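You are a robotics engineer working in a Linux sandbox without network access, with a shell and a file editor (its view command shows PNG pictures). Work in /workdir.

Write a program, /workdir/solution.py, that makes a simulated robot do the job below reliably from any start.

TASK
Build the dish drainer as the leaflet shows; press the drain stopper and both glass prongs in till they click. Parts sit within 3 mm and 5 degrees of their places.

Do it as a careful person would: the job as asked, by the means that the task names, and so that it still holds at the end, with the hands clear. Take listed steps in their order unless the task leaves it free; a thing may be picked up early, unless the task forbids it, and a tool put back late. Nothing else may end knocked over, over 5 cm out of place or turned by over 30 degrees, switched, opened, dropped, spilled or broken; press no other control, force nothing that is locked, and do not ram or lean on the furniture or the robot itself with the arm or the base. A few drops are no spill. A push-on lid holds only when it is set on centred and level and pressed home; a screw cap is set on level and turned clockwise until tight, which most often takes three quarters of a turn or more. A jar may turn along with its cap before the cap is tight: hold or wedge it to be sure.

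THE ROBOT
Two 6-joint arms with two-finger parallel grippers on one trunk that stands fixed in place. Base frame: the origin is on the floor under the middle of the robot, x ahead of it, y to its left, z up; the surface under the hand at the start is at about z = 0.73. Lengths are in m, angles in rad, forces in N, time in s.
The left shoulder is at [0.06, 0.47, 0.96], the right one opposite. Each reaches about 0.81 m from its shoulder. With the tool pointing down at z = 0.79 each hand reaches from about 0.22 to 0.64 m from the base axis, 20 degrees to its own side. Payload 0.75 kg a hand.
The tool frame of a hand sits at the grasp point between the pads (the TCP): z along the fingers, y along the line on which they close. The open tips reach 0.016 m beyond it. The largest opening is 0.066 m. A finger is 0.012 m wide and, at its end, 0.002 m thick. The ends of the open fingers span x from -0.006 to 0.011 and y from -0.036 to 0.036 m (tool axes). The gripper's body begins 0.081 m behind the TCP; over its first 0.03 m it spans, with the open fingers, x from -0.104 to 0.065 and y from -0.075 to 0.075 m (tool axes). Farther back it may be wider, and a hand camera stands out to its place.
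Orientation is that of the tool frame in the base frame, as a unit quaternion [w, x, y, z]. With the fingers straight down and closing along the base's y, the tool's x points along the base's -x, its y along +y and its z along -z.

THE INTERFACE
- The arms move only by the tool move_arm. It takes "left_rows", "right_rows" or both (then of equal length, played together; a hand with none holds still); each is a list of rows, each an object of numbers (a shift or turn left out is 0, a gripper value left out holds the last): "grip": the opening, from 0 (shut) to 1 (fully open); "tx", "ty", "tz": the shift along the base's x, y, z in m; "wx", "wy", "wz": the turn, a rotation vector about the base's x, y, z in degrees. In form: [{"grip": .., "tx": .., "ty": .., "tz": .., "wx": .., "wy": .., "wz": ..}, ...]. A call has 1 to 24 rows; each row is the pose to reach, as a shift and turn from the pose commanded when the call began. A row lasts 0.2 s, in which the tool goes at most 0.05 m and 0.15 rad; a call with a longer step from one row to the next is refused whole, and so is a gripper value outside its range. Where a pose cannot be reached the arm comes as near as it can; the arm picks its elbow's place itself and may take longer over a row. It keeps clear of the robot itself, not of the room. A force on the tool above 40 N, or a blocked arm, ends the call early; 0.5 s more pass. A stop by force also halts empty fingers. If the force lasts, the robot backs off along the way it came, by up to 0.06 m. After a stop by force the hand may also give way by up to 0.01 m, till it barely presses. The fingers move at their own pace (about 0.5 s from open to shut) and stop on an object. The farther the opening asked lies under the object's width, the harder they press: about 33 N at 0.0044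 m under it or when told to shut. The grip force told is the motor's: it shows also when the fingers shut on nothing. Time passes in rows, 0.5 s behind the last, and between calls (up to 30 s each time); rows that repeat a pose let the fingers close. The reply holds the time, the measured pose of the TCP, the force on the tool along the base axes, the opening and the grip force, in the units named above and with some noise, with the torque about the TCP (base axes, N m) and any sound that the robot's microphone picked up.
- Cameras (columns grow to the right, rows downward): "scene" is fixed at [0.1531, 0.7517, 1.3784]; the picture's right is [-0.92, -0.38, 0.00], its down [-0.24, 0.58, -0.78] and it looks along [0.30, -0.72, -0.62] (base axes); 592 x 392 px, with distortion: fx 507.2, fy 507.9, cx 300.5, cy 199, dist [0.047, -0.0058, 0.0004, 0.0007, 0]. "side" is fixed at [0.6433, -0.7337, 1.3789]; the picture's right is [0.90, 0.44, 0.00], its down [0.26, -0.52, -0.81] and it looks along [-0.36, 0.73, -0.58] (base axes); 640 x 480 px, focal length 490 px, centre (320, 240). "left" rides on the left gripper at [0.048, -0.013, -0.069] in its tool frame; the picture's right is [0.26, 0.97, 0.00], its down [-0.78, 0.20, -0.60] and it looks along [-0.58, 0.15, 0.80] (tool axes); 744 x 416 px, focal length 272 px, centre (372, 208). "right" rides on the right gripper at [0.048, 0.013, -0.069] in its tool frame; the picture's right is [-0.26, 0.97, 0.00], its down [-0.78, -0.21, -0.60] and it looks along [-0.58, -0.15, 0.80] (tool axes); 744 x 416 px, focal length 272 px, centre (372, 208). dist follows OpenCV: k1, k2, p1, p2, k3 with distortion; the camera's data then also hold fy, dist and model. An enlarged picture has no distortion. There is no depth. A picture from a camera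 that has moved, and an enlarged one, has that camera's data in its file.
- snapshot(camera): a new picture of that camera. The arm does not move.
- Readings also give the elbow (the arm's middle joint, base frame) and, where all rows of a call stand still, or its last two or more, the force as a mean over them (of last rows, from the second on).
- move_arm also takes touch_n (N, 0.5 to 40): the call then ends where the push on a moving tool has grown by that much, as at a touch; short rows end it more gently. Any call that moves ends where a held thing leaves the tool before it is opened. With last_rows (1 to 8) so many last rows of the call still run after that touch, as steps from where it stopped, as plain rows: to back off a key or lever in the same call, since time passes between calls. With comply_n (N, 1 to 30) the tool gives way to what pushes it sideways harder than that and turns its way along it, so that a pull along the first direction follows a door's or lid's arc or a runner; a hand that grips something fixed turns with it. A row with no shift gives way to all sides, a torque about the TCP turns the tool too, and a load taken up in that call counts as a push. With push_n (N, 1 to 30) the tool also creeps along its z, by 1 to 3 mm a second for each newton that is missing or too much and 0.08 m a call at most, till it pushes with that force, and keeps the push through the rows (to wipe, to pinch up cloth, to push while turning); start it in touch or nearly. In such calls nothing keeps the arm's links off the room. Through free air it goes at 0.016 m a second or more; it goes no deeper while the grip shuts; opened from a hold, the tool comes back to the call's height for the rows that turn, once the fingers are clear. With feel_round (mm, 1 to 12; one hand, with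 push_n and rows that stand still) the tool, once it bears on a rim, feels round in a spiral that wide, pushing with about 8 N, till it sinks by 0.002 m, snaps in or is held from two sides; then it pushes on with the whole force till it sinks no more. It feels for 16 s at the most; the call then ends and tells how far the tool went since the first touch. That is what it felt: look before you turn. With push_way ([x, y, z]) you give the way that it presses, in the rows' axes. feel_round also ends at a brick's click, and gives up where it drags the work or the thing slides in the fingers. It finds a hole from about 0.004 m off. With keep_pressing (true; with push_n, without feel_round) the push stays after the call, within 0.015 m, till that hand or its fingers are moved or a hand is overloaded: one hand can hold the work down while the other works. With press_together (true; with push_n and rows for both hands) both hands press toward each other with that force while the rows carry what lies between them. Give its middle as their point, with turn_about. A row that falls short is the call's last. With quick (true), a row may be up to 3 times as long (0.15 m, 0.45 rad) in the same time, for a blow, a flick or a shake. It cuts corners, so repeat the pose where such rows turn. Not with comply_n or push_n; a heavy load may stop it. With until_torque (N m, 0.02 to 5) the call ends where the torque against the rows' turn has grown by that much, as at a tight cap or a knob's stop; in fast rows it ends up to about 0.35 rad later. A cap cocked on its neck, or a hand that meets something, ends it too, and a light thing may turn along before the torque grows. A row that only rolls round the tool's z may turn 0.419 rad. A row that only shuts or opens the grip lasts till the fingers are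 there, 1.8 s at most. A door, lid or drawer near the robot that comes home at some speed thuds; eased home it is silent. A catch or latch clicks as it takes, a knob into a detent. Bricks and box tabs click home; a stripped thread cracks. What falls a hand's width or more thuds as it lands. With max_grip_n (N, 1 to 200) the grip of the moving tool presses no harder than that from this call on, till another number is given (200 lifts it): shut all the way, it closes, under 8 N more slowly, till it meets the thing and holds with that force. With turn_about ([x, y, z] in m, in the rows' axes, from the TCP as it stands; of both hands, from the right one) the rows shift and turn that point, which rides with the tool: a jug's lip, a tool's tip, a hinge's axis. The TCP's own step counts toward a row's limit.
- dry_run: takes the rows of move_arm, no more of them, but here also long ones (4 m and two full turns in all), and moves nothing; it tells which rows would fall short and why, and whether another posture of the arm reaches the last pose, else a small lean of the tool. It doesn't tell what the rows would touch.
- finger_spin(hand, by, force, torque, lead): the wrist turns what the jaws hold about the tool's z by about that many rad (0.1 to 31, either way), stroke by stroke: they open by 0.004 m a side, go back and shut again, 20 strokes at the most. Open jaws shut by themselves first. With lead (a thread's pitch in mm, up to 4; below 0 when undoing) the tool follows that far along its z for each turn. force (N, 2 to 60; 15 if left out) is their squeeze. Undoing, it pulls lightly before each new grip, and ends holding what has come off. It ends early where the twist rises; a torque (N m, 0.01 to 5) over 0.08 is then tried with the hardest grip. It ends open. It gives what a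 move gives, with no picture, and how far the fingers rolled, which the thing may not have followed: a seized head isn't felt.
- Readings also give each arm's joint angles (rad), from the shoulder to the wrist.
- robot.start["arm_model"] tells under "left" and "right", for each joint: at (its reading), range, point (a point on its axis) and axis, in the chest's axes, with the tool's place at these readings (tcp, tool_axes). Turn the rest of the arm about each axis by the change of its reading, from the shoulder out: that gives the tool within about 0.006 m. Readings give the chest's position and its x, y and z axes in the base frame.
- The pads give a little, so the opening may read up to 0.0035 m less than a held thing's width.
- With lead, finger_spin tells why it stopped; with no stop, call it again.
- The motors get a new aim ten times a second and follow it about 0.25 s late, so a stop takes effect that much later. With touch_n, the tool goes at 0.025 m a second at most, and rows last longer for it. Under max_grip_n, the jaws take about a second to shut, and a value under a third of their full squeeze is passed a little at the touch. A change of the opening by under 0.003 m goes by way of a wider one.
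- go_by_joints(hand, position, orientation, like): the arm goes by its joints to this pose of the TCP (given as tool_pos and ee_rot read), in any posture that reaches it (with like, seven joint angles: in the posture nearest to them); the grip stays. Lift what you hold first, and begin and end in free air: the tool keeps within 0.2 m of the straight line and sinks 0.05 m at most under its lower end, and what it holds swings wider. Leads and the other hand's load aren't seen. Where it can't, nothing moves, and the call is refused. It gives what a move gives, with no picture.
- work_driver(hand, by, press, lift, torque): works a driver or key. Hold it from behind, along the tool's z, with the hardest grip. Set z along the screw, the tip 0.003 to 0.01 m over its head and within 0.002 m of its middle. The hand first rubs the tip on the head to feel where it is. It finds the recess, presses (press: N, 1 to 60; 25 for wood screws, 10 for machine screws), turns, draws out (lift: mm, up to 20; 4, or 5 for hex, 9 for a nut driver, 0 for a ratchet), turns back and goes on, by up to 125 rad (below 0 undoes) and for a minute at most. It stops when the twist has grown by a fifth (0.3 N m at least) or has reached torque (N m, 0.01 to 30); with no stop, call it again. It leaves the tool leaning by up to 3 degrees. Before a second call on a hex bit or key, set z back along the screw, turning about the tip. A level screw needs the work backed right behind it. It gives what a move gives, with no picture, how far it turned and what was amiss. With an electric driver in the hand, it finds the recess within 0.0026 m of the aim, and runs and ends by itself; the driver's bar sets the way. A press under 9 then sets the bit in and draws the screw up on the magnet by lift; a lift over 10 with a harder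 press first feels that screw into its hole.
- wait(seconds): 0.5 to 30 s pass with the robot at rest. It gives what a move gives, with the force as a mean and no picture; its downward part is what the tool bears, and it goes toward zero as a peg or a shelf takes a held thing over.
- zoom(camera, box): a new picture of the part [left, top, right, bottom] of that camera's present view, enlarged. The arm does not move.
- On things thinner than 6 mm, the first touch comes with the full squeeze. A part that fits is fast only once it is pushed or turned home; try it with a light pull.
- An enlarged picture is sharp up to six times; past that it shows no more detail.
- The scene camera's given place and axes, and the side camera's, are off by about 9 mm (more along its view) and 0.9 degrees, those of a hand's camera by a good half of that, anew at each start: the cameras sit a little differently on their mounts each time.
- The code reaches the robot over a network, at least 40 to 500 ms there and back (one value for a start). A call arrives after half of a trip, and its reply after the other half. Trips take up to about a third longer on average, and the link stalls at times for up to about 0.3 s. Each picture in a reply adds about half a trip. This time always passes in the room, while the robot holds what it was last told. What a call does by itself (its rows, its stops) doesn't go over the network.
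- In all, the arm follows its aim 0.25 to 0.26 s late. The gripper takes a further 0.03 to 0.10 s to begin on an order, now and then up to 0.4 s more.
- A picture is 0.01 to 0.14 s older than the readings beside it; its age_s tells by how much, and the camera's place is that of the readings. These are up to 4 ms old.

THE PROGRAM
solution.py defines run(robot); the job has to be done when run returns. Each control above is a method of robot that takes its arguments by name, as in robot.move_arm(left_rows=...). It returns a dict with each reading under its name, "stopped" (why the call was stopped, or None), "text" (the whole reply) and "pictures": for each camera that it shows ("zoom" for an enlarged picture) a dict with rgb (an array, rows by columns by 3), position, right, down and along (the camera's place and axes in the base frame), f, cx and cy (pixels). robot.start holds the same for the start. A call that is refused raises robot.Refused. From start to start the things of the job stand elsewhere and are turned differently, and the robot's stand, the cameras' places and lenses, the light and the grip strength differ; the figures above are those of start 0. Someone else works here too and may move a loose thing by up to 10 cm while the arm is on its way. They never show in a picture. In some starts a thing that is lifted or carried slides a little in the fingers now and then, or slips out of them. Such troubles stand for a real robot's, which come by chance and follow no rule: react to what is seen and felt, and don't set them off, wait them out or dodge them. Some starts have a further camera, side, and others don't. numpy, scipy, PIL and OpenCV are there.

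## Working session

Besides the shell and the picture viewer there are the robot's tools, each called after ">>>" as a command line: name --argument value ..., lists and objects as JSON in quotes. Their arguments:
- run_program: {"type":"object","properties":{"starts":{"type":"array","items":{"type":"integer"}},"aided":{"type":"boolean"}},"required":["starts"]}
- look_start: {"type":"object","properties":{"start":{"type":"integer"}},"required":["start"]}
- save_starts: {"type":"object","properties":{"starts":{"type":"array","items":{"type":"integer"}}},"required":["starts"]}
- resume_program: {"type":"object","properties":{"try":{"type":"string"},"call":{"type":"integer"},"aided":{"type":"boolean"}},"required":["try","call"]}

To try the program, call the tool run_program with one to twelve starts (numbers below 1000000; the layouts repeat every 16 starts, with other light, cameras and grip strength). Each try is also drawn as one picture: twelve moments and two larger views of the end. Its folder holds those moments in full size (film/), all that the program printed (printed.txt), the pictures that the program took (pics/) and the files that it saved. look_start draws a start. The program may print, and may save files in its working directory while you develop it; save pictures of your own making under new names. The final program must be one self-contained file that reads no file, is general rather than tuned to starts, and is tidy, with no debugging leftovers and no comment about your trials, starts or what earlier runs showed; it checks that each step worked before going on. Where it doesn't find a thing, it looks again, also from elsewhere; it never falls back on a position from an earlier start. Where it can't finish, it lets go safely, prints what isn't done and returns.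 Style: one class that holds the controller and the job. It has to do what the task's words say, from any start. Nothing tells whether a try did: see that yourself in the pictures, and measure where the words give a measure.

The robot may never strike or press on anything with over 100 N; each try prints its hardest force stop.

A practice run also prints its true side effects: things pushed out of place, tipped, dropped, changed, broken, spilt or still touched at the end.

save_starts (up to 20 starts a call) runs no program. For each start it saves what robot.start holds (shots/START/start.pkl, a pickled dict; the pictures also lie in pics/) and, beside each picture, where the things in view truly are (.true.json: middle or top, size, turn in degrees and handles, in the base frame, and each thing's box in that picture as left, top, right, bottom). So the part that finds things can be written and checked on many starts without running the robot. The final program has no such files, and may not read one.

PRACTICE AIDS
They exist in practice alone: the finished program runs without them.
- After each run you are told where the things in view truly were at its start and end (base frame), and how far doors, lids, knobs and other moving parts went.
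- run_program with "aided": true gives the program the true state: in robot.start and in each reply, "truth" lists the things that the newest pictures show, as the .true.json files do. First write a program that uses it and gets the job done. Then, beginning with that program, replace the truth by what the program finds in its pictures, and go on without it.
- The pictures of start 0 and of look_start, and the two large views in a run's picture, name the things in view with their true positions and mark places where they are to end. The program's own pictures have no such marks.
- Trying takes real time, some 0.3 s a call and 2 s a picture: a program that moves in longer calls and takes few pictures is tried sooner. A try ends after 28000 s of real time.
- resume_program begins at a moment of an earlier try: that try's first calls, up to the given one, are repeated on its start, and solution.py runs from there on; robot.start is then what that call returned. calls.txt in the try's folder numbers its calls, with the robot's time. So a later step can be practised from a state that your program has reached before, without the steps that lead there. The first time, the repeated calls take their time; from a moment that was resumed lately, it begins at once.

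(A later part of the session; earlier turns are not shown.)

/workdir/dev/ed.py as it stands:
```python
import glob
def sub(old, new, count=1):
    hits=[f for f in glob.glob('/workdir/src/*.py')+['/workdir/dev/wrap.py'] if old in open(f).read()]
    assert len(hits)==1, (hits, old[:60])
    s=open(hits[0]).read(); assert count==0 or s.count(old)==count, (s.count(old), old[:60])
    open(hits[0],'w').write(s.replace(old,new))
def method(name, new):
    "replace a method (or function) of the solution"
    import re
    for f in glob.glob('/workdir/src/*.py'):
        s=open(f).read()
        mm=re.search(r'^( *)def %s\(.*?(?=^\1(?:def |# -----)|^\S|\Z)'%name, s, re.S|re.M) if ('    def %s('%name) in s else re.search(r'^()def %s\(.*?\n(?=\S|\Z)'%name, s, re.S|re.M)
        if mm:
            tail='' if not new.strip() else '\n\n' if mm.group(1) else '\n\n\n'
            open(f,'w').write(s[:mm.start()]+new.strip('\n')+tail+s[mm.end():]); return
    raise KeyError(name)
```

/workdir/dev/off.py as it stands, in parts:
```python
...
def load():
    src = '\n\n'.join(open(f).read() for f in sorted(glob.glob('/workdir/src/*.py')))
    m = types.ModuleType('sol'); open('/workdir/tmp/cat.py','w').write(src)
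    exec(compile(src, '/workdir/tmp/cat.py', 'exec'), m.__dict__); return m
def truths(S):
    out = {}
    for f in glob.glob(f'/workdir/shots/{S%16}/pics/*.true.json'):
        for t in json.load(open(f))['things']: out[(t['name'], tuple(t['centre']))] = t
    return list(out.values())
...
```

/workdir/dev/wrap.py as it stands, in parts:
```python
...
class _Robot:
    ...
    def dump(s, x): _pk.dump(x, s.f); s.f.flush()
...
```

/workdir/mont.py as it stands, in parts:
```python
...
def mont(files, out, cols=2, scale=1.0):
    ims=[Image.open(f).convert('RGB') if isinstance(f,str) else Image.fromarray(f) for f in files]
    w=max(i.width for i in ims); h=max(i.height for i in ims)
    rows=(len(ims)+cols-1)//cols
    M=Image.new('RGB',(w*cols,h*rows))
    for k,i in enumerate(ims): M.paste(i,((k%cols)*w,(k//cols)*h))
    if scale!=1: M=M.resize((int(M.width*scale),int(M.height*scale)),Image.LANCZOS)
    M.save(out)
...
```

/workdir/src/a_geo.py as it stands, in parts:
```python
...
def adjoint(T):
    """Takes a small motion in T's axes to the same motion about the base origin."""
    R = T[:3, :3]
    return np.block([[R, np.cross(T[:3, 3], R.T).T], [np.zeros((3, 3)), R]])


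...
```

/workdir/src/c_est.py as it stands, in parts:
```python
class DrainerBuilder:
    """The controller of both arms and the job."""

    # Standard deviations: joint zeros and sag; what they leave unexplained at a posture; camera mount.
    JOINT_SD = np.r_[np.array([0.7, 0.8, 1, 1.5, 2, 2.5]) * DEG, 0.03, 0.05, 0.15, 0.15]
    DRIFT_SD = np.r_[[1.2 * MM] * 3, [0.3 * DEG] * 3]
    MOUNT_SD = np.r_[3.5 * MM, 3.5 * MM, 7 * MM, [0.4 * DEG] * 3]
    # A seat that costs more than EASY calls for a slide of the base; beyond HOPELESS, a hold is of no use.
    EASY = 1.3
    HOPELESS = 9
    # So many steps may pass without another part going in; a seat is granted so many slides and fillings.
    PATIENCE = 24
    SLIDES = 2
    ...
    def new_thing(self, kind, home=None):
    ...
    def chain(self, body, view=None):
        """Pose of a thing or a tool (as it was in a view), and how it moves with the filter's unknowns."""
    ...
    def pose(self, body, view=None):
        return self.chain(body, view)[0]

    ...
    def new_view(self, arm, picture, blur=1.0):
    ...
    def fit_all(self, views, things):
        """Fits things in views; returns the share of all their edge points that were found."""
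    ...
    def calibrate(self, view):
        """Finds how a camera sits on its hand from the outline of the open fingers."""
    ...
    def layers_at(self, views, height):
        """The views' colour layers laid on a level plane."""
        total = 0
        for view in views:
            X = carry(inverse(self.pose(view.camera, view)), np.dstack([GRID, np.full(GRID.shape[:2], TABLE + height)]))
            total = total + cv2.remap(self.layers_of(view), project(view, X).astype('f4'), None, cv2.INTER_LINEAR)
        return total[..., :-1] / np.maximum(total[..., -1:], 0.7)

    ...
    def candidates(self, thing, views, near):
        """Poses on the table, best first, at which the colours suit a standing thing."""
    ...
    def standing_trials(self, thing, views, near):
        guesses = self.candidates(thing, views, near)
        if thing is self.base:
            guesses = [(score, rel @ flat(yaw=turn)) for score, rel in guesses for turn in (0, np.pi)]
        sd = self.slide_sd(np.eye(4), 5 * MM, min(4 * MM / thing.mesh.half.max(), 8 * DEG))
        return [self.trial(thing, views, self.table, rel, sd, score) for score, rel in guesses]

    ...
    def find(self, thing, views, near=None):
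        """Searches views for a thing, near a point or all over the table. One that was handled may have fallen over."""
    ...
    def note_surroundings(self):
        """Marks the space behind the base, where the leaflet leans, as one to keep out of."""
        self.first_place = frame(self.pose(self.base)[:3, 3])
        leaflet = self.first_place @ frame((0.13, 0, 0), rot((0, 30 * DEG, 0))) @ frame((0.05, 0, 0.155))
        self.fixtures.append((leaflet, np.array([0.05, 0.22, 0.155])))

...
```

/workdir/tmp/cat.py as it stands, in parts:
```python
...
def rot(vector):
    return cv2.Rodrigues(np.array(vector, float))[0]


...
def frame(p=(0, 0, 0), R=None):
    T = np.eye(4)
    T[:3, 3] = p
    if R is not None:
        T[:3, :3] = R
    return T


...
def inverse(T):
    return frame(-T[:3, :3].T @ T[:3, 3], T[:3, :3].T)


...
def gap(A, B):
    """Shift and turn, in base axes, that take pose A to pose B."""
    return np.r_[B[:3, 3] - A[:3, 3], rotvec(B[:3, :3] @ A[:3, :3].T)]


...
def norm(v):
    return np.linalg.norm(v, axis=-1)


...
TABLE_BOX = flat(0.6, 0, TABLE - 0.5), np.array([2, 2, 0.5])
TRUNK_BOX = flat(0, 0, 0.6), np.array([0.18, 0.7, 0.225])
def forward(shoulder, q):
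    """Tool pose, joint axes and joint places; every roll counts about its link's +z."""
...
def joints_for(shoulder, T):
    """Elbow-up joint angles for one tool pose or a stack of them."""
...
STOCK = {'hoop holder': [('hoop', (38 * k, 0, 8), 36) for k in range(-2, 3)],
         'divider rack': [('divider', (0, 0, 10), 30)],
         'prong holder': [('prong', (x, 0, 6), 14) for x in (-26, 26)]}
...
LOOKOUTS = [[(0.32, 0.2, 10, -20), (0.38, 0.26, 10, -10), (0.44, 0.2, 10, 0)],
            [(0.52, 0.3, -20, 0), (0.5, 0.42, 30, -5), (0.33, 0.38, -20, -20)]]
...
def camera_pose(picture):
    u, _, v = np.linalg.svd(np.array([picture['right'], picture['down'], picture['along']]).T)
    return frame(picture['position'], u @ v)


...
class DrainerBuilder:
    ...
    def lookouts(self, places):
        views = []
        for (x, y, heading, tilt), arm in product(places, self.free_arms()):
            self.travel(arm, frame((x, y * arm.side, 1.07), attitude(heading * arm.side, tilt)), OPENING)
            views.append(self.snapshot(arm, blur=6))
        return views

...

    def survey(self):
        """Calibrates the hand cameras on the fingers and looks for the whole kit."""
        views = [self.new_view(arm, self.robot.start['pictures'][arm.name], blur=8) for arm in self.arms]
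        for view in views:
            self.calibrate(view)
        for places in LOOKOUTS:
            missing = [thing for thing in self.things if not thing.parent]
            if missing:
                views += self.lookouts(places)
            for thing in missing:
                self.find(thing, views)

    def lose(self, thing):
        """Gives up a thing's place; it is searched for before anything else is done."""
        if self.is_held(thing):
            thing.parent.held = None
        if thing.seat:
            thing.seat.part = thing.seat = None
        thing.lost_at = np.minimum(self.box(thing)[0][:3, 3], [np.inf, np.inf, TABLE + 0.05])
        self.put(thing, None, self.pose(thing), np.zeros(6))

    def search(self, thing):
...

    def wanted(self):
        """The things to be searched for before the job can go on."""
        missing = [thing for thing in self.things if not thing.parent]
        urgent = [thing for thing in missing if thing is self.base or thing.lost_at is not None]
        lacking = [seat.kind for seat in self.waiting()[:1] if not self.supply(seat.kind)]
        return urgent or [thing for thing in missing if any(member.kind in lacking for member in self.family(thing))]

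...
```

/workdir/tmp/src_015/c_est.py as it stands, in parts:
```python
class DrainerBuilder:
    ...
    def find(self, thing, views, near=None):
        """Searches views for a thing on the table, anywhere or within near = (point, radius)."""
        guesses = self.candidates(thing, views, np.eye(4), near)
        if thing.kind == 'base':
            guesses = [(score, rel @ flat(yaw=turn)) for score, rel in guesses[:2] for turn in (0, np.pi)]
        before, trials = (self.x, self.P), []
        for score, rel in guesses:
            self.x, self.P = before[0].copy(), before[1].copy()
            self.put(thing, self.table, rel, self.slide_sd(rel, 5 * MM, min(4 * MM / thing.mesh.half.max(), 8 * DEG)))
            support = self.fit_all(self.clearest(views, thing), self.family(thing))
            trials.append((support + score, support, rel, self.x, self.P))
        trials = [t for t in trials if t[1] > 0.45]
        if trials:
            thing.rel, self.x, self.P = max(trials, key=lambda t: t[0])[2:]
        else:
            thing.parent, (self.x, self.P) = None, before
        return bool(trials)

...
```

```bash
cd /workdir/dev; sed -i "s/def err(kind,p): return min(np.hypot(\*(np.array(t\['centre'\]\[:2\])-p\[:2\])) for t in T if t\['name'\]==NAME.get(kind,kind))/def err(kind,p): return min([np.hypot(*(np.array(t['centre'][:2])-p[:2])) for t in T if t['name'] in (NAME.get(kind,kind),{'divider rack':'cup divider'}.get(kind))],default=0)/" sv.py; timeout 570 python3 sv.py $(cat ../tmp/surveys.txt | cut -d' ' -f1-70) | tee ../tmp/sv1.txt
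```

```text
030_211      ba 60/57~34 ho 67/67(43/38) pr 73/68(38/35) di 63/68 ra 82/86(42/47) ra 83/83(39/47) st 73/56 cu 70/52(54/33) 7s
031_210      ba 64/59~27 ho 71/62 pr 78/65 di 67/63 ra 83/88(45/47) ra 82/85(41/46) st 77/58 cu 69/53 6s
031_209      ba 72/48~24 ho 71/65 pr 71/72 di 65/57 ra 83/88(45/48) ra 82/82(39/45) st 69/63 cu 72/58 5s
030_208      ba 53/61~30 ho 67/53 pr 75/70 di 62/54 ra 81/74(37/44) ra 58/78(41/46) st 63/54 cu 68/52 5s
030_207      ba 62/59~30 ho 66/64 pr 80/76 di 66/51 ra 84/91(48/50) ra 85/81(48/45) st 69/58 cu 76/54 5s
030_206      ba 55/62~34 ho 70/60 pr 76/68 di 57/61 ra 84/78(49/49) ra 86/63(46/45) st 67/62 cu 53/18(36/28) 5s
030_205      ba 74/62~30 ho 70/64(45/36) pr 78/73 di 66/60 ra 84/90(50/48) ra 84/83(50/47) st 75/70 cu 59/35(50/28) 6s
030_204      ba 73/40~26 ho 65/65(31/34) pr 77/71 di 55/44 ra 84/83(37/46) ra 83/80(40/45) st 72/56 cu 71/57 6s
031_203      ba 58/52~28 ho 67/69 pr 78/75 di 66/54 ra 85/84(49/48) ra 83/82(48/49) st 73/61 cu 72/54 5s
030_202      ba 72/62(34/34)~27 ho 69/67 pr 80/74 di 68/66 ra 83/88(42/47) ra 84/84(50/47) st 74/61 cu 68/58 5s
030_201      ba 78/63~28 ho 67/65(39/33) pr 75/71 di 67/72 ra 83/83(45/49) ra 84/82(49/45) st 74/61 cu 76/58 6s
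030_200      ba 71/48~31 ho 70/68(45/37) pr 74/66 di 66/64 ra 83/82(46/60) ra 82/82(50/60) st 65/51 cu 72/43(44/32) 6s
028_94       ba 52/58~36 ho 67/55 pr 74/57 di 59/56 ra 84/69(50/47) ra 68/66(40/44) st 69/50 XXXcu 43/23(37/24) 6s
028_78       ba 75/59~30 ho 69/59(37/33) pr 79/72 di 64/56 ra 84/82(50/49) ra 84/80(50/49) st 72/68 cu 68/26(39/18) 5s
028_77       ba 75/57~32 ho 70/63 pr 79/73 di 64/57 ra 86/91(52/51) ra 84/83(39/48) st 73/71 cu 64/36(56/28) 6s
028_76       XXXba 37/43(30/31) ho 67/61 pr 78/69 di 57/51 ra 83/83(43/48) ra 83/80(40/44) st 69/58 cu 76/58(54/34) 6s
028_74       ba 73/62~29 ho 70/67 pr 78/77 di 66/66 ra 84/90(44/52) ra 84/86(43/48) st 71/60 cu 62/52 5s
029_73       ba 78/63(30/33)~27 ho 68/65(35/34) pr 74/72 di 65/73 ra 83/85(48/49) ra 84/84(44/48) st 71/60 cu 75/59 5s
029_70       ba 73/54~39 ho 67/62 pr 78/73 di 70/60 ra 83/82(40/54) ra 81/82(35/45) st 74/59 cu 74/51 5s
029_68       ba 61/67~34 ho 71/65 pr 73/70 di 62/57 ra 85/88(47/50) ra 84/88(43/48) st 77/57 cu 72/52 5s
029_65       ba 71/53~26 ho 73/67 pr 74/74 di 63/54 ra 86/88(44/48) ra 80/82(44/47) st 73/60 cu 73/57(55/31) 6s
027_64       ba 58/59~30 ho 69/44(36/22) pr 78/76 di 66/62 ra 80/83(47/53) ra 79/83(48/53) st 70/58 cu 76/50 5s
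028_63       ba 53/58~31 ho 63/62(44/31) pr 73/65 di 66/55 ra 83/89(56/51) ra 86/81(44/47) st 55/41 cu 77/45 6s
027_62       ba 77/60(32/31)~25 ho 71/61(34/31) pr 80/73 di 64/59 ra 86/83(51/49) ra 85/81(52/49) st 69/66 cu 62/31(39/28) 6s
027_61       ba 74/59~28 ho 69/64(38/33) pr 78/76 di 63/62 ra 85/93(58/52) ra 82/85(40/47) st 70/72 cu 57/36(49/29) 6s
027_60       XXXba 15/44 ho 66/60 pr 78/73 di 60/47 ra 83/83(47/47) ra 84/81(43/45) st 71/60 cu 77/60(68/45) 6s
027_59       ba 70/55~28 ho 68/69(45/36) pr 80/75 di 81/56 ra 85/85(49/48) ra 84/81(44/49) st 76/60 cu 72/59 6s
027_58       ba 71/66(34/37)~26 ho 69/66(35/37) pr 79/77 di 71/66 ra 83/90(43/51) ra 85/84(49/47) st 73/56 cu 67/52 6s
028_57       ba 75/56~27 ho 67/64(35/33) pr 74/70 di 64/71 ra 84/84(43/48) ra 81/85(45/48) st 72/57 cu 70/59 6s
028_56       XXXba 40/53(34/39) ho 68/60(58/39) pr 78/70 di 71/65 ra 83/64(48/38) ra 84/81(43/44) st 67/58 cu 77/49(45/34) 6s
028_55       ba 77/65(31/36)~36 ho 69/67 pr 77/72 di 63/51 ra 85/85(46/48) ra 84/81(43/45) st 69/58 cu 74/53 5s
027_54       ba 74/58~32 ho 67/66 pr 80/75 di 68/62 ra 83/82(33/54) ra 79/83(35/54) st 69/67 cu 75/53 5s
028_53       ba 73/68~29 ho 70/63 pr 79/75 di 63/57 ra 86/87(45/49) ra 80/83(37/46) st 76/63 cu 71/51 5s
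028_52       ba 70/69~32 ho 69/66 pr 72/69 di 61/51 ra 82/89(47/52) ra 84/87(45/51) st 75/57 cu 70/54 6s
028_51       ba 72/57~35 ho 67/70 pr 77/73 di 68/67 ra 85/90(43/49) ra 83/83(39/48) st 74/61 cu 76/57 6s
027_50       ba 57/60~28 ho 70/64 pr 78/67 di 74/64 ra 83/86(50/45) ra 84/83(50/47) st 76/57 cu 66/56 6s
027_49       ba 73/51~24 ho 70/66 pr 70/75 di 58/56 ra 85/90(44/49) ra 81/84(49/48) st 66/60 cu 69/56 6s
026_48       ba 45/54~31 ho 64/52 pr 77/71 di 64/60 ra 80/80(43/48) ra 83/81(41/52) st 68/60 cu 73/50 5s
027_47       ba 52/58~28 ho 67/66(37/33) pr 80/67 di 63/56 ra 84/95(41/53) ra 85/88(41/46) st 72/58 cu 77/54 6s
026_46       ba 77/57~33 ho 71/60 pr 78/70 di 60/58 ra 85/79(50/49) ra 84/79(50/49) st 68/64 cu 55/24(41/21) 5s
026_45       ba 75/61~29 ho 69/67(43/33) pr 79/75 di 63/61 ra 85/95(49/51) ra 83/84(40/48) st 75/75 cu 62/36(51/18) 6s
026_44       ba 74/47~31 ho 69/67 pr 79/72 di 60/48 ra 84/85(45/48) ra 85/79(48/45) st 63/60 cu 79/57 5s
026_43       ba 70/55(33/32)~28 ho 68/72 pr 76/71 di 75/58 ra 83/82(48/48) ra 83/82(39/45) st 77/51 cu 66/53(48/29) 5s
026_42       ba 70/63(32/38)~25 ho 70/68 pr 78/76 di 64/63 ra 84/91(41/51) ra 85/87(43/48) st 72/52 cu 62/46(33/25) 6s
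025_41       ba 79/61~33 ho 66/66(41/35) pr 80/71 di 64/70 ra 84/86(49/51) ra 84/86(40/47) st 74/65 cu 77/58 6s
025_40       ba 73/50~29 ho 66/68(33/34) pr 78/70 di 69/63 ra 85/81(45/60) ra 84/82(41/45) st 67/58 cu 74/44(39/30) 6s
025_39       ba 73/61~33 ho 68/68 pr 79/75 di 65/56 ra 85/86(43/49) ra 84/82(45/46) st 64/60 cu 73/51 5s
025_38       ba 74/54~32 ho 68/61(36/31) pr 79/70 di 67/60 ra 83/81(39/54) ra 81/80(42/53) st 72/68 cu 76/51 6s
025_37       ba 63/57~34 ho 72/64 pr 75/69 di 61/58 ra 86/87(43/48) ra 80/84(38/47) st 70/60 cu 66/44 5s
025_36       ba 64/64(30/39)~33 ho 69/66 pr 71/69 di 58/58 ra 83/88(48/51) ra 85/88(42/47) st 74/57 cu 71/55 5s
025_35       ba 70/57~32 ho 68/70(46/35) pr 71/69 di 60/67 ra 83/90(43/50) ra 83/85(43/48) st 74/52 cu 69/51(46/28) 6s
025_34       ba 51/59~24 ho 72/60 pr 77/52 di 70/63 ra 81/84(44/46) ra 84/85(40/46) st 75/58 cu 70/53(48/28) 6s
025_33       ba 72/51~23 ho 69/67 pr 79/68 di 62/53 ra 83/87(50/48) ra 83/82(44/47) st 71/57 cu 71/57 6s
025_32       ba 60/60~30 ho 60/53 pr 77/76 di 62/62 ra 84/81(40/46) ra 68/73(41/47) st 67/59 cu 70/56 5s
023_31       ba 67/57~29 ho 64/61(38/32) pr 79/72 di 63/58 ra 82/91(43/52) ra 85/85(40/46) st 71/59 cu 72/48(35/24) 6s
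023_30       ba 63/63~26 ho 68/51(37/28) pr 78/70 di 63/59 ra 84/81(50/49) ra 82/80(50/45) st 69/69 cu 68/36(44/27) 5s
023_29       ba 74/64~31 ho 69/66(40/34) pr 79/73 di 65/62 ra 85/92(47/52) ra 82/84(40/46) st 72/72 cu 62/39(51/29) 6s
023_28       ba 49/43(30/33)~21 ho 62/60 pr 79/63 di 62/63 ra 84/80(44/43) ra 85/77(43/42) st 73/62 cu 79/54 6s
023_27       ba 75/54(36/34)~27 ho 68/72 pr 79/73 di 69/59 ra 84/84(48/49) ra 83/83(49/49) st 72/62 cu 71/62 5s
023_26       ba 73/63~26 ho 71/68 pr 77/76 di 69/67 ra 83/89(44/50) ra 85/84(49/47) st 74/57 cu 66/55 5s
021_25       ba 76/67~32 ho 66/62(37/35) pr 79/69 di 56/71 ra 83/84(46/48) ra 82/82(48/45) st 76/58 cu 76/59 5s
021_24       ba 73/51~35 ho 70/67(33/41) pr 77/71 di 72/65 ra 83/86(44/62) ra 84/84(48/62) st 67/57 cu 72/47(39/31) 6s
020_23       ba 72/68~32 ho 69/62(44/31) pr 79/72 di 64/51 ra 84/82(44/48) ra 84/80(44/45) st 69/57 cu 73/49(35/25) 5s
023_22       ba 73/54~31 ho 69/63 pr 76/68 di 60/59 ra 82/83(42/46) ra 82/81(39/44) st 70/64 cu 71/48 5s
020_21       ba 73/58~31 ho 68/62 pr 79/75 di 62/61 ra 85/86(40/49) ra 83/85(40/46) st 72/69 cu 75/48(31/24) 5s
023_20       ba 59/62~29 ho 71/65 pr 68/66 di 60/54 ra 84/87(41/49) ra 83/84(39/45) st 74/54 cu 67/51(42/29) 6s
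020_19       ba 61/57~35 ho 68/65(50/32) pr 75/70 di 67/69 ra 84/86(43/48) ra 83/86(41/47) st 74/57 cu 73/53(56/30) 6s
021_18       ba 71/63~26 ho 72/66(42/33) pr 76/66 di 69/65 ra 82/85(41/47) ra 85/82(45/46) st 72/52 cu 67/53(53/29) 6s
020_17       ba 71/49(31/33)~30 ho 69/63 pr 75/75 di 61/58 ra 84/88(43/48) ra 81/82(43/45) st 69/61 cu 70/58 6s
021_16       ba 72/55~32 ho 68/65 pr 75/77 di 62/58 ra 84/83(38/53) ra 83/82(37/46) st 66/60 cu 64/54 5s
```

```bash
cd /workdir/dev; cat > t62.py <<'E'
from sv import *
ims=[]
for d in sys.argv[1:]:
    b,rounds=prepared(d); T=[t for t in truths(int(d.split('start')[1])) if t['name']=='drainer base'][0]
    views=[b.new_view(a,b.robot.start['pictures'][a.name],blur=8) for a in b.arms]
    for v in views: b.calibrate(v)
    views+=b.lookouts(0)
    f=lambda c:'%.2f %s %d'%(c[0],(1e3*(c[1][:2,3]-T['centre'][:2])).round(),round(np.degrees(np.arctan2(c[1][1,0],c[1][0,0])))%180)
    print(d,T.get('turn'),T.get('yaw'),'both',f(b.candidates(b.base,views,None)[0]),'L',f(b.candidates(b.base,views[::2],None)[0]),'R',f(b.candidates(b.base,views[1::2],None)[0]))
    fit=b.fit; o=[]
    def ff(v,t):
        r=fit(v,t); o.append('%d:%.2f/%d'%([i for i,x in enumerate(views) if x is v][0],*r)); return r
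    b.fit=ff; b.standing_trials(b.base,views,None); print('    ',*o[:8])
    L=b.layers_at(views,0.019); ims.append(np.dstack([(L[...,3]*255).astype(np.uint8)]*3)[::-1,::-1].copy())
mont(ims,'/workdir/tmp/a.png',3)
E
python3 t62.py 028_start76 027_start60 028_start56 026_start48 023_start28 025_start34 028_start94 030_start208 028_start63
```

```text
028_start76 None -92.0 both 0.43 [  2. -25.] 100 L 0.63 [-26.  15.] 80 R 0.58 [ 26. -13.] 85
     5:0.20/228 6:0.14/268 0:0.20/249 1:0.34/214 1:0.17/269 7:0.68/250 0:0.26/192 5:0.23/230
027_start60 None -92.0 both 0.44 [-6. -9.] 70 L 0.62 [-14.  11.] 85 R 0.54 [ 26. -13.] 90
     6:0.16/257 4:0.13/186 7:0.12/215 5:0.10/174 7:0.14/261 5:0.15/275 0:0.17/195 2:0.15/214
028_start56 None -89.0 both 0.54 [12. 30.] 95 L 0.72 [ 4. 30.] 85 R 0.74 [  4. -14.] 90
     6:0.29/236 0:0.24/227 7:0.46/198 5:0.17/198 7:0.41/243 6:0.50/209 4:0.37/214 5:0.33/162
026_start48 None -89.0 both 0.54 [-34. -16.] 90 L 0.62 [-38. -20.] 85 R 0.74 [ -2. -16.] 90
     4:0.28/220 0:0.29/229 7:0.41/225 1:0.26/180 7:0.46/247 1:0.47/218 4:0.21/217 6:0.75/177
023_start28 None -92.0 both 0.43 [  2. -25.] 100 L 0.60 [-30.  19.] 80 R 0.59 [ 30. -17.] 90
     5:0.30/231 6:0.13/242 4:0.14/211 1:0.30/212 7:0.76/254 1:0.35/216 0:0.31/185 5:0.14/252
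025_start34 None -91.0 both 0.60 [-11.   3.] 80 L 0.65 [-11.   3.] 85 R 0.54 [-11.  -1.] 80
     6:0.28/237 0:0.28/205 7:0.17/168 5:0.23/125 1:0.35/227 7:0.34/184 6:0.68/222 4:0.69/194
028_start94 None 90.0 both 0.58 [25. -7.] 85 L 0.59 [-11.   1.] 85 R 0.72 [25. -7.] 85
     5:0.72/270 1:0.72/249 4:0.22/242 6:0.34/153 5:0.40/271 7:0.36/259 0:0.24/84 3:0.20/288
030_start208 None -89.0 both 0.61 [ -2. -16.] 90 L 0.69 [-38. -20.] 85 R 0.82 [ -2. -12.] 90
     6:0.31/222 7:0.43/231 0:0.31/252 5:0.16/213 1:0.70/237 7:0.70/251 6:0.46/200 4:0.24/215
028_start63 None -92.0 both 0.59 [ 0. 32.] 85 L 0.73 [12. 28.] 85 R 0.79 [ -4. -28.] 85
     0:0.31/247 6:0.36/246 1:0.20/93 3:0.33/68 4:0.69/250 5:0.27/204 0:0.72/233 7:0.41/260
```

View /workdir/tmp/a.png

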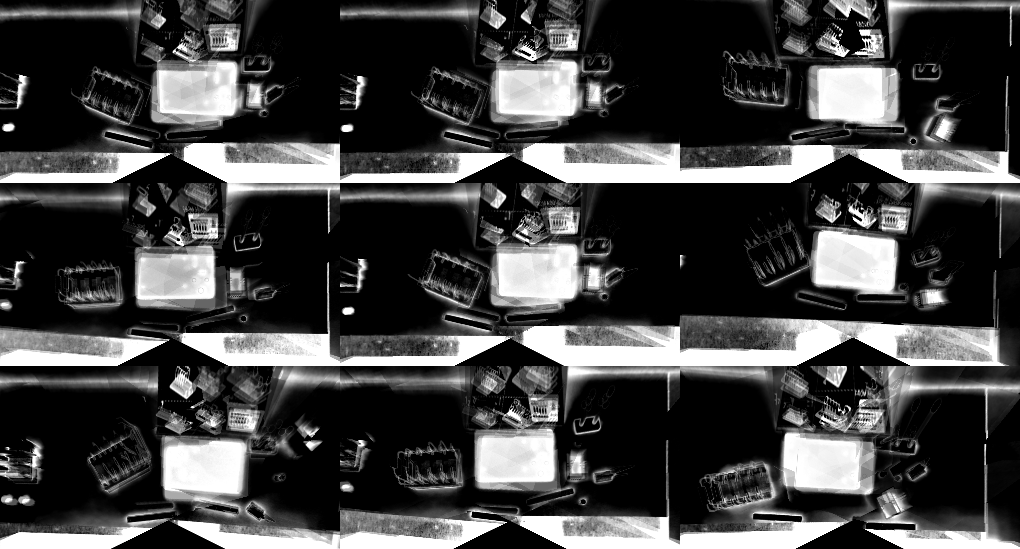

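```bash
cd /workdir/dev; python3 - <<'E'
from ed import *
method('survey','''
    def survey(self):
        """Calibrates the hand cameras on the fingers and looks for the whole kit."""
        views = [self.new_view(arm, self.robot.start['pictures'][arm.name], blur=8) for arm in self.arms]
        for view in views:
            self.calibrate(view)
        views += self.lookouts(LOOKOUTS[0])
        # The first search only serves to learn the arms' errors, which blur all that the cameras see together.
        kit, doubt = self.missing(), self.P.copy()
        for thing in kit:
            self.find(thing, views)
        for thing in kit:
            thing.parent = None
        self.P, self.first_place = self.P + 0.05 * doubt, None
        for thing in kit:
            self.find(thing, views)
        if self.missing():
            views += self.lookouts(LOOKOUTS[1])
        for thing in self.missing():
            self.find(thing, views)
''')
sub('''    def wanted(self):
        """The things to be searched for before the job can go on."""
        missing = [thing for thing in self.things if not thing.parent]
''','''    def missing(self):
        return [thing for thing in self.things if not thing.parent]

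    def wanted(self):
        """The things to be searched for before the job can go on."""
        missing = self.missing()
''')
sub("self.fixtures.append((leaflet, np.array([0.05, 0.22, 0.155])))","self.fixtures = [TABLE_BOX, TRUNK_BOX, (leaflet, np.array([0.05, 0.22, 0.155]))]")
s=open('sv.py').read()
s=s.replace("""    start,pics=material(d); b=""","""    start,pics=material(d); K=float(os.environ.get('K',0)); rng=np.random.default_rng(int(d.split('start')[1])+int(os.environ.get('SEED',0)))
    for c in ('left','right') if K else ():
        dq=K*m.DrainerBuilder.JOINT_SD[:6]*rng.normal(size=6); sh=np.add(start['arm_model'][c]['point'][1],start['chest position'])
        w,*xyz=start[c+'_ee_rot']; T=m.frame(start[c+'_tool_pos'],m.Rotation.from_quat([*xyz,w]).as_matrix()); rel=m.inverse(T)@m.camera_pose(start['pictures'][c])
        bend=lambda T:m.forward(sh,m.joints_for(sh,T)+dq)[0]
        T=bend(T); start[c+'_tool_pos']=T[:3,3]; start[c+'_ee_rot']=np.roll(m.Rotation.from_matrix(T[:3,:3]).as_quat(),1)
        for p in [start['pictures'][c]]+[p for cc,p in pics if cc==c]:
            C=bend(m.camera_pose(p)@m.inverse(rel))@rel; p.update(position=C[:3,3],right=C[:3,0],down=C[:3,1],along=C[:3,2])
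    b=""")
s=s.replace("' '.join(out)+","' '.join([o.split('/')[0] for o in out[:8] if o[:3] in ('XXX','ba ')]+['|']+out[8:])+").replace("if f[1]>0.3","if f[1]>0.45 and f[1]+f[2]>g[1]+g[2]-0.4")
open('sv.py','w').write(s)
E
timeout 570 python3 sv.py 028_start76 027_start60 028_start56 026_start48 023_start28 025_start34 028_start94 030_start208 028_start63 025_start32 030_start205 030_start206 028_start77 028_start78 027_start61 027_start62 026_start45 026_start46 023_start29 023_start30
```

```text
028_76       XXXba 37 | ba 74/58~31 ho 67/64 pr 78/73 di 56/51 ra 83/84 ra 84/80 st 69/59 cu 75/57 11s
027_60       XXXba 15 | ba 75/57~32 ho 67/65 pr 79/73 di 59/50 ra 84/84 ra 85/81 st 71/61 cu 76/60 11s
028_56       XXXba 40 | ba 76/65~35 ho 69/71 pr 79/72 di 70/64 ra 85/84 ra 84/81 st 67/58 cu 77/48 10s
026_48       ba 45 | ba 74/71~31 ho 70/64 pr 78/74 di 59/60 ra 83/84 ra 82/83 st 69/61 cu 75/51 9s
023_28       ba 49 | ba 76/54~30 ho 65/63 pr 80/73 di 63/54 ra 84/82 ra 85/78 st 72/60 cu 81/56 10s
025_34       ba 51 | ba 72/61~32 ho 73/67 pr 77/70 di 73/66 ra 82/91 ra 84/86 st 75/61 cu 70/54 10s
028_94       ba 52 XXXcu 43 | ba 52/64~35 ho 64/57 pr 75/65 di 59/53 ra 84/67 ra 70/67 st 67/48 XXXcu 40/24 9s
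030_208      ba 53 | ba 66/62~31 ho 71/55 pr 75/71 di 61/56 ra 83/82 ra 82/78 st 64/53 cu 69/52 8s
028_63       ba 53 | ba 60/57~29 ho 65/65 pr 79/67 di 61/54 ra 83/88 ra 86/86 st 66/58 cu 75/50 10s
025_32       ba 60 | ba 56/61~30 ho 62/61 pr 77/73 di 62/61 ra 84/83 ra 69/75 st 68/59 cu 70/56 8s
030_205      ba 74 | ba 75/53~30 ho 70/65 pr 78/74 di 63/61 ra 85/91 ra 84/83 st 76/69 cu 61/36(51/28) 10s
030_206      ba 55 | ba 65/64~32 ho 69/58 pr 77/69 di 58/61 ra 85/82 ra 83/80 st 67/63 cu 57/17 9s
028_77       ba 75 | ba 76/53~31 ho 70/67 pr 79/75 di 65/58 ra 86/93 ra 84/82 st 73/71 cu 66/37(53/28) 10s
028_78       ba 75 | ba 76/74~33 ho 69/60 pr 80/71 di 63/57 ra 84/81 ra 84/80 st 72/66 cu 66/28 9s
027_61       ba 74 | ba 74/50~31 ho 69/67 pr 78/75 di 64/63 ra 85/93 ra 82/84 st 72/74 cu 54/37(50/29) 10s
027_62       ba 77 | ba 77/70~36 ho 71/61 pr 80/73 di 63/60 ra 86/83 ra 85/81 st 69/68 cu 62/32 9s
026_45       ba 75 | ba 76/54~30 ho 70/68 pr 78/76 di 64/62 ra 85/94 ra 83/84 st 74/74 cu 64/35(46/18) 10s
026_46       ba 77 | ba 77/65~34 ho 71/60 pr 79/67 di 59/57 ra 85/81 ra 84/78 st 68/63 cu 56/23 9s
023_29       ba 74 | ba 74/56~31 ho 70/67 pr 79/77 di 65/63 ra 85/92 ra 82/83 st 75/74 cu 64/39(54/29) 10s
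023_30       ba 63 | ba 78/70~33 ho 69/58 pr 79/68 di 64/58 ra 85/81 ra 84/80 st 69/70 cu 65/37 9s
```

```bash
cd /workdir/dev; python3 - <<'E'
from ed import *
sub('''        kit, doubt = self.missing(), self.P.copy()
        for thing in kit:
            self.find(thing, views)
''','''        kit, doubt = self.missing(), self.P.copy()
        for thing in kit:
            if thing.kind not in ('base', 'cup'):
                self.find(thing, views)
''')
s=open('sv.py').read()
s=s.replace("out[:8]","out[:-8]").replace("out[8:]","out[-8:]")
open('sv.py','w').write(s)
E
echo 028_start76 027_start60 028_start56 026_start48 025_start34 028_start94 030_start208 028_start63 025_start32 030_start206 031_start209 031_start210 031_start203 030_start211 029_start68 025_start37 029_start70 028_start55 029_start73 028_start74 028_start77 > ../tmp/s21.txt
timeout 570 python3 sv.py $(cut -d' ' -f1-10 ../tmp/s21.txt); echo; K=1 timeout 400 python3 sv.py $(cat ../tmp/s21.txt)
```

```text
028_76       | ba 73/58~31 ho 68/65 pr 79/70 di 58/49 ra 83/83 ra 84/80 st 70/59 cu 74/56 9s
027_60       | ba 75/58~32 ho 67/65 pr 79/72 di 59/49 ra 84/84 ra 85/81 st 71/60 cu 76/59 10s
028_56       | ba 75/65~35 ho 69/71 pr 79/72 di 70/64 ra 84/83 ra 84/81 st 66/57 cu 77/47 10s
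026_48       | ba 74/70~29 ho 70/65 pr 78/78 di 67/60 ra 83/82 ra 81/81 st 69/57 cu 75/51 9s
025_34       | ba 71/61~32 ho 73/67 pr 76/70 di 70/67 ra 85/87 ra 82/88 st 75/59 cu 69/53 11s
028_94       | ba 77/67~33 ho 70/59 pr 74/65 di 59/56 ra 85/79 ra 83/77 st 68/57 cu 46/24 11s
030_208      | ba 71/67~31 ho 70/70 pr 75/73 di 51/55 ra 83/81 ra 82/79 st 63/54 cu 69/51 11s
028_63       | ba 71/63~29 ho 66/65 pr 79/72 di 66/55 ra 84/90 ra 85/86 st 73/56 cu 76/50 11s
025_32       | ba 75/65~30 ho 70/68 pr 76/74 di 62/63 ra 84/83 ra 82/83 st 66/60 cu 70/54 10s
030_206      | ba 76/66~32 ho 70/62 pr 76/69 di 59/60 ra 86/82 ra 83/79 st 67/63 cu 52/18 9s

028_76       | ba 74/53~32 ho 65/63 pr 78/69 di 58/51 ra 83/82 ra 84/80 st 69/58 cu 73/56 10s
027_60       XXXra 44 | ba 45/62~29 ho 64/66 pr 71/69 di 59/50 ra 82/83 ra 84/78 st 70/62 cu 78/58 14s
028_56       | ba 75/68~36 ho 68/71 pr 79/69 di 73/65 ra 84/84 ra 84/82 st 67/61 cu 77/46 9s
026_48       | ba 74/70~30 ho 69/65 pr 78/77 di 68/61 ra 83/81 ra 83/82 st 69/58 cu 75/51 9s
025_34       | ba 72/61~32 ho 73/66 pr 77/71 di 73/66 ra 82/91 ra 84/86 st 75/60 cu 70/53 10s
028_94       | ba 77/67~33 ho 70/59 pr 74/64 di 58/54 ra 85/80 ra 83/77 st 68/56 XXXcu 43/24 10s
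030_208      | ba 71/66~31 ho 70/69 pr 75/70 di 62/56 ra 83/81 ra 82/78 st 63/54 cu 69/49 13s
028_63       XXXpr 00 XXXdi 00 XXXra 00 XXXst 29 | ba 46/61~28 ho 67/67 XXXpr 00/00(51/35) XXXdi 43/36 ra 86/86 ra 81/84 XXXst 22/25 cu 73/41 12s
025_32       | ba 75/61~30 ho 69/66 pr 77/77 di 62/62 ra 84/83 ra 83/84 st 66/59 cu 70/57 11s
030_206      | ba 77/68~32 ho 69/61 pr 77/71 di 53/62 ra 86/82 ra 83/79 st 66/64 cu 57/18 9s
031_209      | XXXba 00/00 ho 70/63 pr 72/74 di 65/57 ra 79/61 ra 53/43 st 70/60 cu 71/60 13s
031_210      | ba 73/62~30 ho 71/64 pr 78/69 di 58/65 ra 83/88 ra 82/84 st 77/58 cu 70/56 10s
031_203      | ba 72/60~26 ho 67/69 pr 77/68 di 69/54 ra 84/81 ra 83/81 st 74/58 cu 72/56 11s
030_211      | ba 70/64~33 ho 66/68 pr 74/71 di 64/69 ra 81/90 ra 84/83 st 73/59 cu 69/52 12s
029_68       | ba 71/74~26 ho 71/65 pr 74/70 di 63/58 ra 85/89 ra 85/88 st 78/55 cu 72/53 10s
025_37       | ba 67/49~32 ho 73/64 pr 75/71 di 61/58 ra 86/89 ra 80/85 st 70/58 cu 65/44 11s
029_70       | ba 73/59~38 ho 67/63 pr 79/72 di 73/60 ra 83/82 ra 81/81 st 74/61 cu 74/52 12s
028_55       XXXdi 00 XXXra 43 | ba 57/45~32 ho 68/69 pr 76/62 XXXdi 00/00(63/42) ra 85/82 ra 47/43 st 61/55 cu 64/49 12s
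029_73       | ba 78/65~29 ho 68/64 pr 74/72 di 64/73 ra 83/86 ra 83/86 st 70/59 cu 75/60 17s
028_74       | ba 74/70~29 ho 70/69 pr 76/75 di 67/68 ra 84/87 ra 84/84 st 72/60 cu 60/54 9s
028_77       XXXho 00 XXXra 00 | XXXba 00/00 XXXho 00/00(66/60) pr 79/73 di 66/58 ra 69/64 XXXra 51/60 st 73/73 XXXcu 65/36(65/43) 10s
```

```bash
cd /workdir/dev; cat > t63.py <<'E'
from sv import *
import multiprocessing as mp
def f(d):
    b,r=prepared(d); r.append([]); b.survey(); out={}
    for a in b.arms:
        out[a.name]=(b.x[a.joint_slot].copy(),np.degrees(m.norm(m.gap(a.read,b.pose(a))[3:])))
    out['poses']=[(t.kind,m.inverse(b.pose(b.base))@b.pose(t)) for t in b.things if t.parent is b.table]
    return d,out
with mp.Pool(2) as p: R=dict(p.map(f,open('../tmp/s21.txt').read().split()))
pickle.dump(R,open('../tmp/xest.pkl','wb'))
np.set_printoptions(precision=1,suppress=True,linewidth=200)
for d,o in sorted(R.items(),key=lambda x:int(x[0].split('start')[1])%16): print(int(d.split('start')[1])%16,*[(np.degrees(o[c][0][:6]),round(float(o[c][1]),1)) for c in('left','right')])
print(np.degrees(np.std([o[c][0][:6] for o in R.values() for c in('left','right')],0)))
E
python3 t63.py | sed 's/array//g'
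```

```text
0 (([-1.6,  0.1,  0.1,  3.7, -0.5, -5.2]), 5.7) (([ 0. , -0.7,  0.7,  0.7, -0.8, -0.1]), 1.0)
0 (([-1.4, -0. ,  0.2,  3.7, -0.3, -5.3]), 5.5) (([ 0.4, -0.7,  0.3,  0.4, -0.4,  0.1]), 0.9)
0 (([-1.7,  0.1,  0. ,  3.1, -0.6, -5.2]), 5.1) (([ 0.1, -0.8,  0.5,  0.5, -0.3, -0.1]), 0.7)
1 (([-1.6, -0.2,  0.3,  3.5,  0.7,  0.3]), 4.4) (([ 0. , -0.5,  0. ,  0.3,  1.9, -3.3]), 3.7)
2 (([-0.1, -0.8,  0.7, -1.5, -0. , -1.1]), 1.9) (([ 1.9, -0.8,  0.8, -2.8,  0.3, -0.5]), 4.2)
2 (([ 0.1, -0.4,  0.2, -1.7,  0. , -1.7]), 2.6) (([ 1.4, -0.4,  0.2, -3.2,  0.2, -1.8]), 4.8)
3 (([-0.6,  0.3,  0.3,  2.4,  1.6,  0.4]), 3.4) (([ 0.3, -0.8,  0. ,  1.2,  0. , -1.1]), 2.2)
4 (([ 0.4, -1. ,  0.6, -0.9, -1.2,  1.8]), 2.3) (([-1. , -0.2, -0.2,  3.5,  0.1,  1.8]), 4.7)
5 (([ 0.5, -0. ,  0.2, -0.4,  0.3, -0.6]), 1.3) (([-0.2, -0.2, -0.2,  1.2, -0.2,  0.8]), 1.7)
6 (([ 1.7,  0.3, -0.2, -2.6,  1.1,  0.6]), 3.3) (([ 0.1,  0.5, -0.6,  0.3, -0.1,  1.1]), 1.0)
7 (([-0.3, -0.8,  1. ,  0.9, -1. ,  2.4]), 3.0) (([ 1.1,  0.3, -0.5, -0.9,  1.3,  1.1]), 1.5)
8 (([ 1.7, -0.1,  0.2, -3.8,  0.3,  2. ]), 4.1) (([-0.1,  0. , -0.2,  0.6,  0.1, -1.1]), 1.1)
9 (([-0.5, -0.5,  0.7,  1.4, -0.8, -1.4]), 2.0) (([ 0.2, -0.2, -0. ,  1.3, -0. ,  3.8]), 4.2)
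10 (([-0.3, -0.7,  0.9,  0.3, -0.6,  0.9]), 1.4) (([ 0.1, -0.1, -0.5,  1.2,  0.7,  0.8]), 1.4)
11 (([-1.1,  0.2, -0. ,  2.3,  1.5,  0.7]), 3.2) (([-0.2, -0.6,  0.2,  1.1,  1.5, -2.8]), 3.1)
12 (([-1. ,  0.1,  0.1,  1.5, -0.4, -1.8]), 1.9) (([-1.6,  0.4, -0.7,  3.8,  2.6, -1.7]), 4.7)
12 (([-0.8, -0.9,  0.9,  1.1, -1. , -0.2]), 1.7) (([-1.4, -0.2, -0.1,  4.1,  2.5, -0.5]), 5.0)
13 (([-0.7, -0.6,  0.8,  1.3, -1.3, -1.1]), 2.0) (([ 0.6, -0.8,  0.5,  0.3, -1.5,  4. ]), 4.0)
14 (([-0.2,  0.2,  0. ,  0.7,  1.4, -1.3]), 2.1) (([-0.4, -0.4,  0.1,  1. ,  2.8, -4.3]), 4.9)
14 (([-0.3,  0.1,  0.2,  0.7,  1.2, -1.4]), 1.9) (([-0.1, -0.3,  0. ,  0.7,  2.8, -3.7]), 4.6)
15 (([ 1.9, -0.4, -0.1, -4.1,  1. ,  1.4]), 4.4) (([ 0.4, -0.2, -0.2,  0.2, -1. , -1. ]), 2.1)
[0.9 0.4 0.4 2.  1.1 2.2]
```

```bash
cd /workdir/dev; cat > t64.py <<'E'
"t64.py K seeds : stress the survey with other arm errors"
from sv import *
import multiprocessing as mp
R=pickle.load(open('../tmp/xest.pkl','rb')); K=float(sys.argv[1])
def f(a):
    d,seed=a; start,pics=material(d); rng=np.random.default_rng(int(d.split('start')[1])*100+seed); size=[]
    for c in ('left','right'):
        sh=np.add(start['arm_model'][c]['point'][1],start['chest position'])
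        w,*xyz=start[c+'_ee_rot']; T=m.frame(start[c+'_tool_pos'],m.Rotation.from_quat([*xyz,w]).as_matrix()); rel=m.inverse(T)@m.camera_pose(start['pictures'][c])
        e=K*2.2*m.DEG*rng.normal(size=3); size.append(np.degrees(e).round().astype(int).tolist())
        dq=m.joints_for(sh,T@m.frame(0.003*rng.normal(size=3),m.rot(e)))-m.joints_for(sh,T)+R[d][c][0][:6]
        bend=lambda T:m.forward(sh,m.joints_for(sh,T)+dq)[0]
        T=bend(T); start[c+'_tool_pos']=T[:3,3]; start[c+'_ee_rot']=np.roll(m.Rotation.from_matrix(T[:3,:3]).as_quat(),1)
        for p in [start['pictures'][c]]+[p for cc,p in pics if cc==c]:
            C=bend(m.camera_pose(p)@m.inverse(rel))@rel; p.update(position=C[:3,3],right=C[:3,0],down=C[:3,1],along=C[:3,2])
    b=m.DrainerBuilder(types.SimpleNamespace(start=start)); rounds=[pics,[]]
    b.lookouts=lambda places:[b.new_view(b.arms[c=='right'],p,blur=6) for c,p in rounds.pop(0)]
    t=time.time(); b.survey(); t=time.time()-t
    if not b.base.parent: return a,size,['NO BASE'],t
    bad=[]
    for k,T in R[d]['poses']:
        e=min([m.norm((m.inverse(b.pose(b.base))@b.pose(t)-T)[:2,3]) for t in b.things if t.kind==k and t.parent],default=0.999)
        if e>0.012 and not (k=='cup' and '94' in d): bad.append('%s %d'%(k[:2],e*1e3))
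    return a,size,bad,t
jobs=[(d,s) for s in range(int(sys.argv[2]),int(sys.argv[3])) for d in R]; n=0; ts=[]
with mp.Pool(2) as p:
    for a,size,bad,t in p.imap(f,jobs):
        ts.append(t)
        if bad: print(*a,size,*bad,flush=True); n+=1
print('bad',n,'of',len(jobs),'%.0fs'%np.mean(ts))
E
timeout 575 python3 t64.py 1.3 0 4
```

```text
028_start63 0 [[-6, 1, -2], [1, -2, 0]] pr 29 di 27 ra 18 st 25 cu 21
028_start74 0 [[3, 2, 4], [-3, 3, -1]] NO BASE
031_start210 1 [[0, 4, -1], [2, -1, 6]] di 999
028_start55 1 [[2, 3, 2], [0, 1, -1]] ho 27 ra 28 ra 28 st 999
028_start94 2 [[2, 0, 4], [-5, 5, -2]] NO BASE
028_start74 2 [[1, -3, 1], [-3, -3, -6]] NO BASE
029_start68 3 [[-5, 0, -3], [-2, 4, 1]] pr 48 di 43 ra 33 st 57 cu 44
bad 7 of 84 9s
```

```bash
cd /workdir/dev; python3 - <<'E'
from ed import *
sub("if thing.kind not in ('base', 'cup'):","if thing.kind in STOCK:")
sub("np.array([0.7, 0.8, 1, 1.5, 2, 2.5])","np.array([0.9, 0.8, 1, 2.2, 2, 2.5])")
E
timeout 575 python3 t64.py 1.3 0 4
```

```text
028_start63 0 [[-6, 1, -2], [1, -2, 0]] pr 36 di 33 ra 23 st 30 cu 25
028_start74 0 [[3, 2, 4], [-3, 3, -1]] pr 47 di 40 ra 32 st 36 cu 34
029_start68 1 [[-5, 6, 3], [-3, 0, 1]] pr 32 di 31 ra 32 st 32 cu 31
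028_start74 2 [[1, -3, 1], [-3, -3, -6]] pr 53 di 36 ra 25 st 29 cu 26
029_start68 3 [[-5, 0, -3], [-2, 4, 1]] pr 55 di 50 ra 40 st 64 cu 51
028_start55 3 [[0, 6, -2], [4, 4, 1]] ho 19 ra 21 ra 21 st 999
bad 6 of 84 8s
```

```bash
cd /workdir/dev; python3 - <<'E'
s=open('t64.py').read()
s=s[:s.index("    t=time.time(); b.survey()")]+'''
    fit=b.fit; find=b.find; o=[]; nv=b.new_view; V=[]
    def n(*a,**k): V.append(nv(*a,**k)); return V[-1]
    def ff(v,t):
        r=fit(v,t)
        if t.parent is b.table: o.append('%d:%02d'%([i for i,x in enumerate(V) if x is v][0],100*r[0]))
        return r
    def fi(t,v):
        o.clear(); r=find(t,v); print(t.kind[:4],r,*[np.degrees(m.gap(np.eye(4),m.inverse(b.pose(a))@a.read)[3:]).round(1) for a in b.arms],*o[:8]); return r
    b.fit,b.find,b.new_view=ff,fi,n; print(size); b.survey()
f((sys.argv[2],int(sys.argv[3])))
'''
open('t65.py','w').write(s)
E
python3 t65.py 1.3 028_start74 0 | head -8; python3 t65.py 1.3 029_start68 3 | head -8;  python3 t65.py 1.3 028_start63 0 | head -8
```

```text
[[3, 2, 4], [-3, 3, -1]]
hoop True [ 2.6  1.6 -0. ] [0. 0. 0.] 4:62 2:66
pron True [ 2.6  1.6 -0. ] [-2.1  1.7  1.3] 1:79 5:83 6:28 7:20 5:12
divi True [ 2.6  1.6 -0.1] [-2.2  1.4  0.9] 7:61 3:61 0:08
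base True [3.3 2.3 1.8] [-2.2  1.4  0.9] 6:23 7:25 0:28 5:11 6:75 1:29 7:15 4:72
hoop True [3.1 2.1 1.7] [-2.1  1.4  0.9] 4:68 2:64
pron True [3.  2.3 2.3] [-2.3  1.4  1.4] 7:84 3:83 6:30 7:12 5:27
divi True [3.  2.2 2.2] [-2.3  1.4  1.3] 7:62 3:61
[[-5, 0, -3], [-2, 4, 1]]
hoop True [-4.4  0.2  2.1] [ 0. -0.  0.] 4:65 6:61 6:63 0:60 5:00 7:28
pron True [-4.4  0.2  2.1] [-1.3  2.   1.4] 1:57 7:86 0:08 1:34 5:30 2:28 7:13 1:16
divi True [-4.4  0.3  2.1] [-1.7  2.4  1.2] 3:61 1:54 2:16
base True [-4.4  0.5  1.6] [-1.6  2.4  1.2] 6:31 0:26 7:36 5:08 6:70 1:26 4:69 7:24
hoop True [-4.8  0.3  1.4] [-1.6  2.4  1.2] 4:67 2:60 6:29 0:33
pron True [-4.8  0.3  1.4] [-1.5  2.6  1.1] 1:60 7:85 0:07 7:16 1:13 0:15 6:19
divi True [-4.8  0.3  1.4] [-1.7  2.5  1.3] 1:55 3:63 2:04
[[-6, 1, -2], [1, -2, 0]]
hoop True [-3.8 -0.5 -0.2] [0. 0. 0.] 2:61 4:64 2:75 0:69 6:25 4:31
pron True [-3.8 -0.5 -0.2] [ 1.1 -1.4 -0.5] 7:83 3:85 7:51 5:57
divi True [-3.8 -0.5 -0.2] [ 0.9 -1.6 -0.6] 3:59 5:62
base True [-5.7  0.8 -0.3] [ 0.9 -1.6 -0.6] 0:32 6:30 1:24 3:20 5:27 4:68 0:74 1:26
hoop True [-6.3  1.1  0.3] [ 1.  -1.6 -0.6] 6:65 2:73
pron True [-6.3  1.1  0.3] [ 1.1 -1.8 -0.9] 7:84 5:84 7:08 1:18 4:84 6:85
divi True [-6.3  1.1  0.3] [ 1.  -2.1 -0.8] 3:60 5:63
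```

```bash
cd /workdir/dev; python3 - <<'E'
from ed import *
method('survey','''
    def learn_errors(self, views):
        """Learns the arms' errors, which blur what the cameras see together, by finding the base with each alone."""
        doubt, sightings = self.P.copy(), []
        for holder in [thing for thing in self.things if thing.kind in STOCK]:
            self.find(holder, views)
        for arm in self.arms:
            own, twin = [view for view in views if view.arm is arm], self.twins[len(sightings)]
            if self.find(twin, own):
                self.fit_all(own, [twin])
                twin.parent = None
                sightings.append(twin)
        self.P = self.P + 0.2 * doubt
        if len(sightings) == 2:
            for twin in sightings: twin.parent = self.table
            Ta, Tb = map(self.pose, sightings)
            Ga, Gb = (self.chain(view.arm, view)[1] for view in views[-2:])
            H = adjoint(inverse(Ta)) @ (Gb - Ga)
            gain = self.P @ H.T @ np.linalg.inv(H @ self.P @ H.T + 1e-7 * np.eye(6))
            self.x = self.x - gain @ gap(np.eye(4), inverse(Ta) @ Tb)
        for thing in self.things:
            if thing.parent is self.table: thing.parent = None
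        self.things = [t for t in self.things if not any(t is w for w in self.twins)]

    def survey(self):
        """Calibrates the hand cameras on the fingers and looks for the whole kit."""
        self.twins = [self.new_thing('base') for _ in self.arms]
        views = [self.new_view(arm, self.robot.start['pictures'][arm.name], blur=8) for arm in self.arms]
        for view in views:
            self.calibrate(view)
        views += self.lookouts(LOOKOUTS[0])
        self.learn_errors(views)
        for thing in self.missing():
            self.find(thing, views)
        if self.missing():
            views += self.lookouts(LOOKOUTS[1])
        for thing in self.missing():
            self.find(thing, views)
''')
sub("        if thing is self.base:\n            guesses","        if thing.kind == 'base':\n            guesses")
E
grep -n "^def gap" -A6 ../src/a_geo.py;  timeout 575 python3 t64.py 1.3 0 4
```

```text
62:def gap(A, B):
63-    """Shift and turn, in base axes, that take pose A to pose B."""
64-    return np.r_[B[:3, 3] - A[:3, 3], rotvec(B[:3, :3] @ A[:3, :3].T)]
65-
66-
67-def apart(poses, T):
68-    """How unlike T each of a stack of poses is, as a length."""
bad 0 of 84 9s
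```

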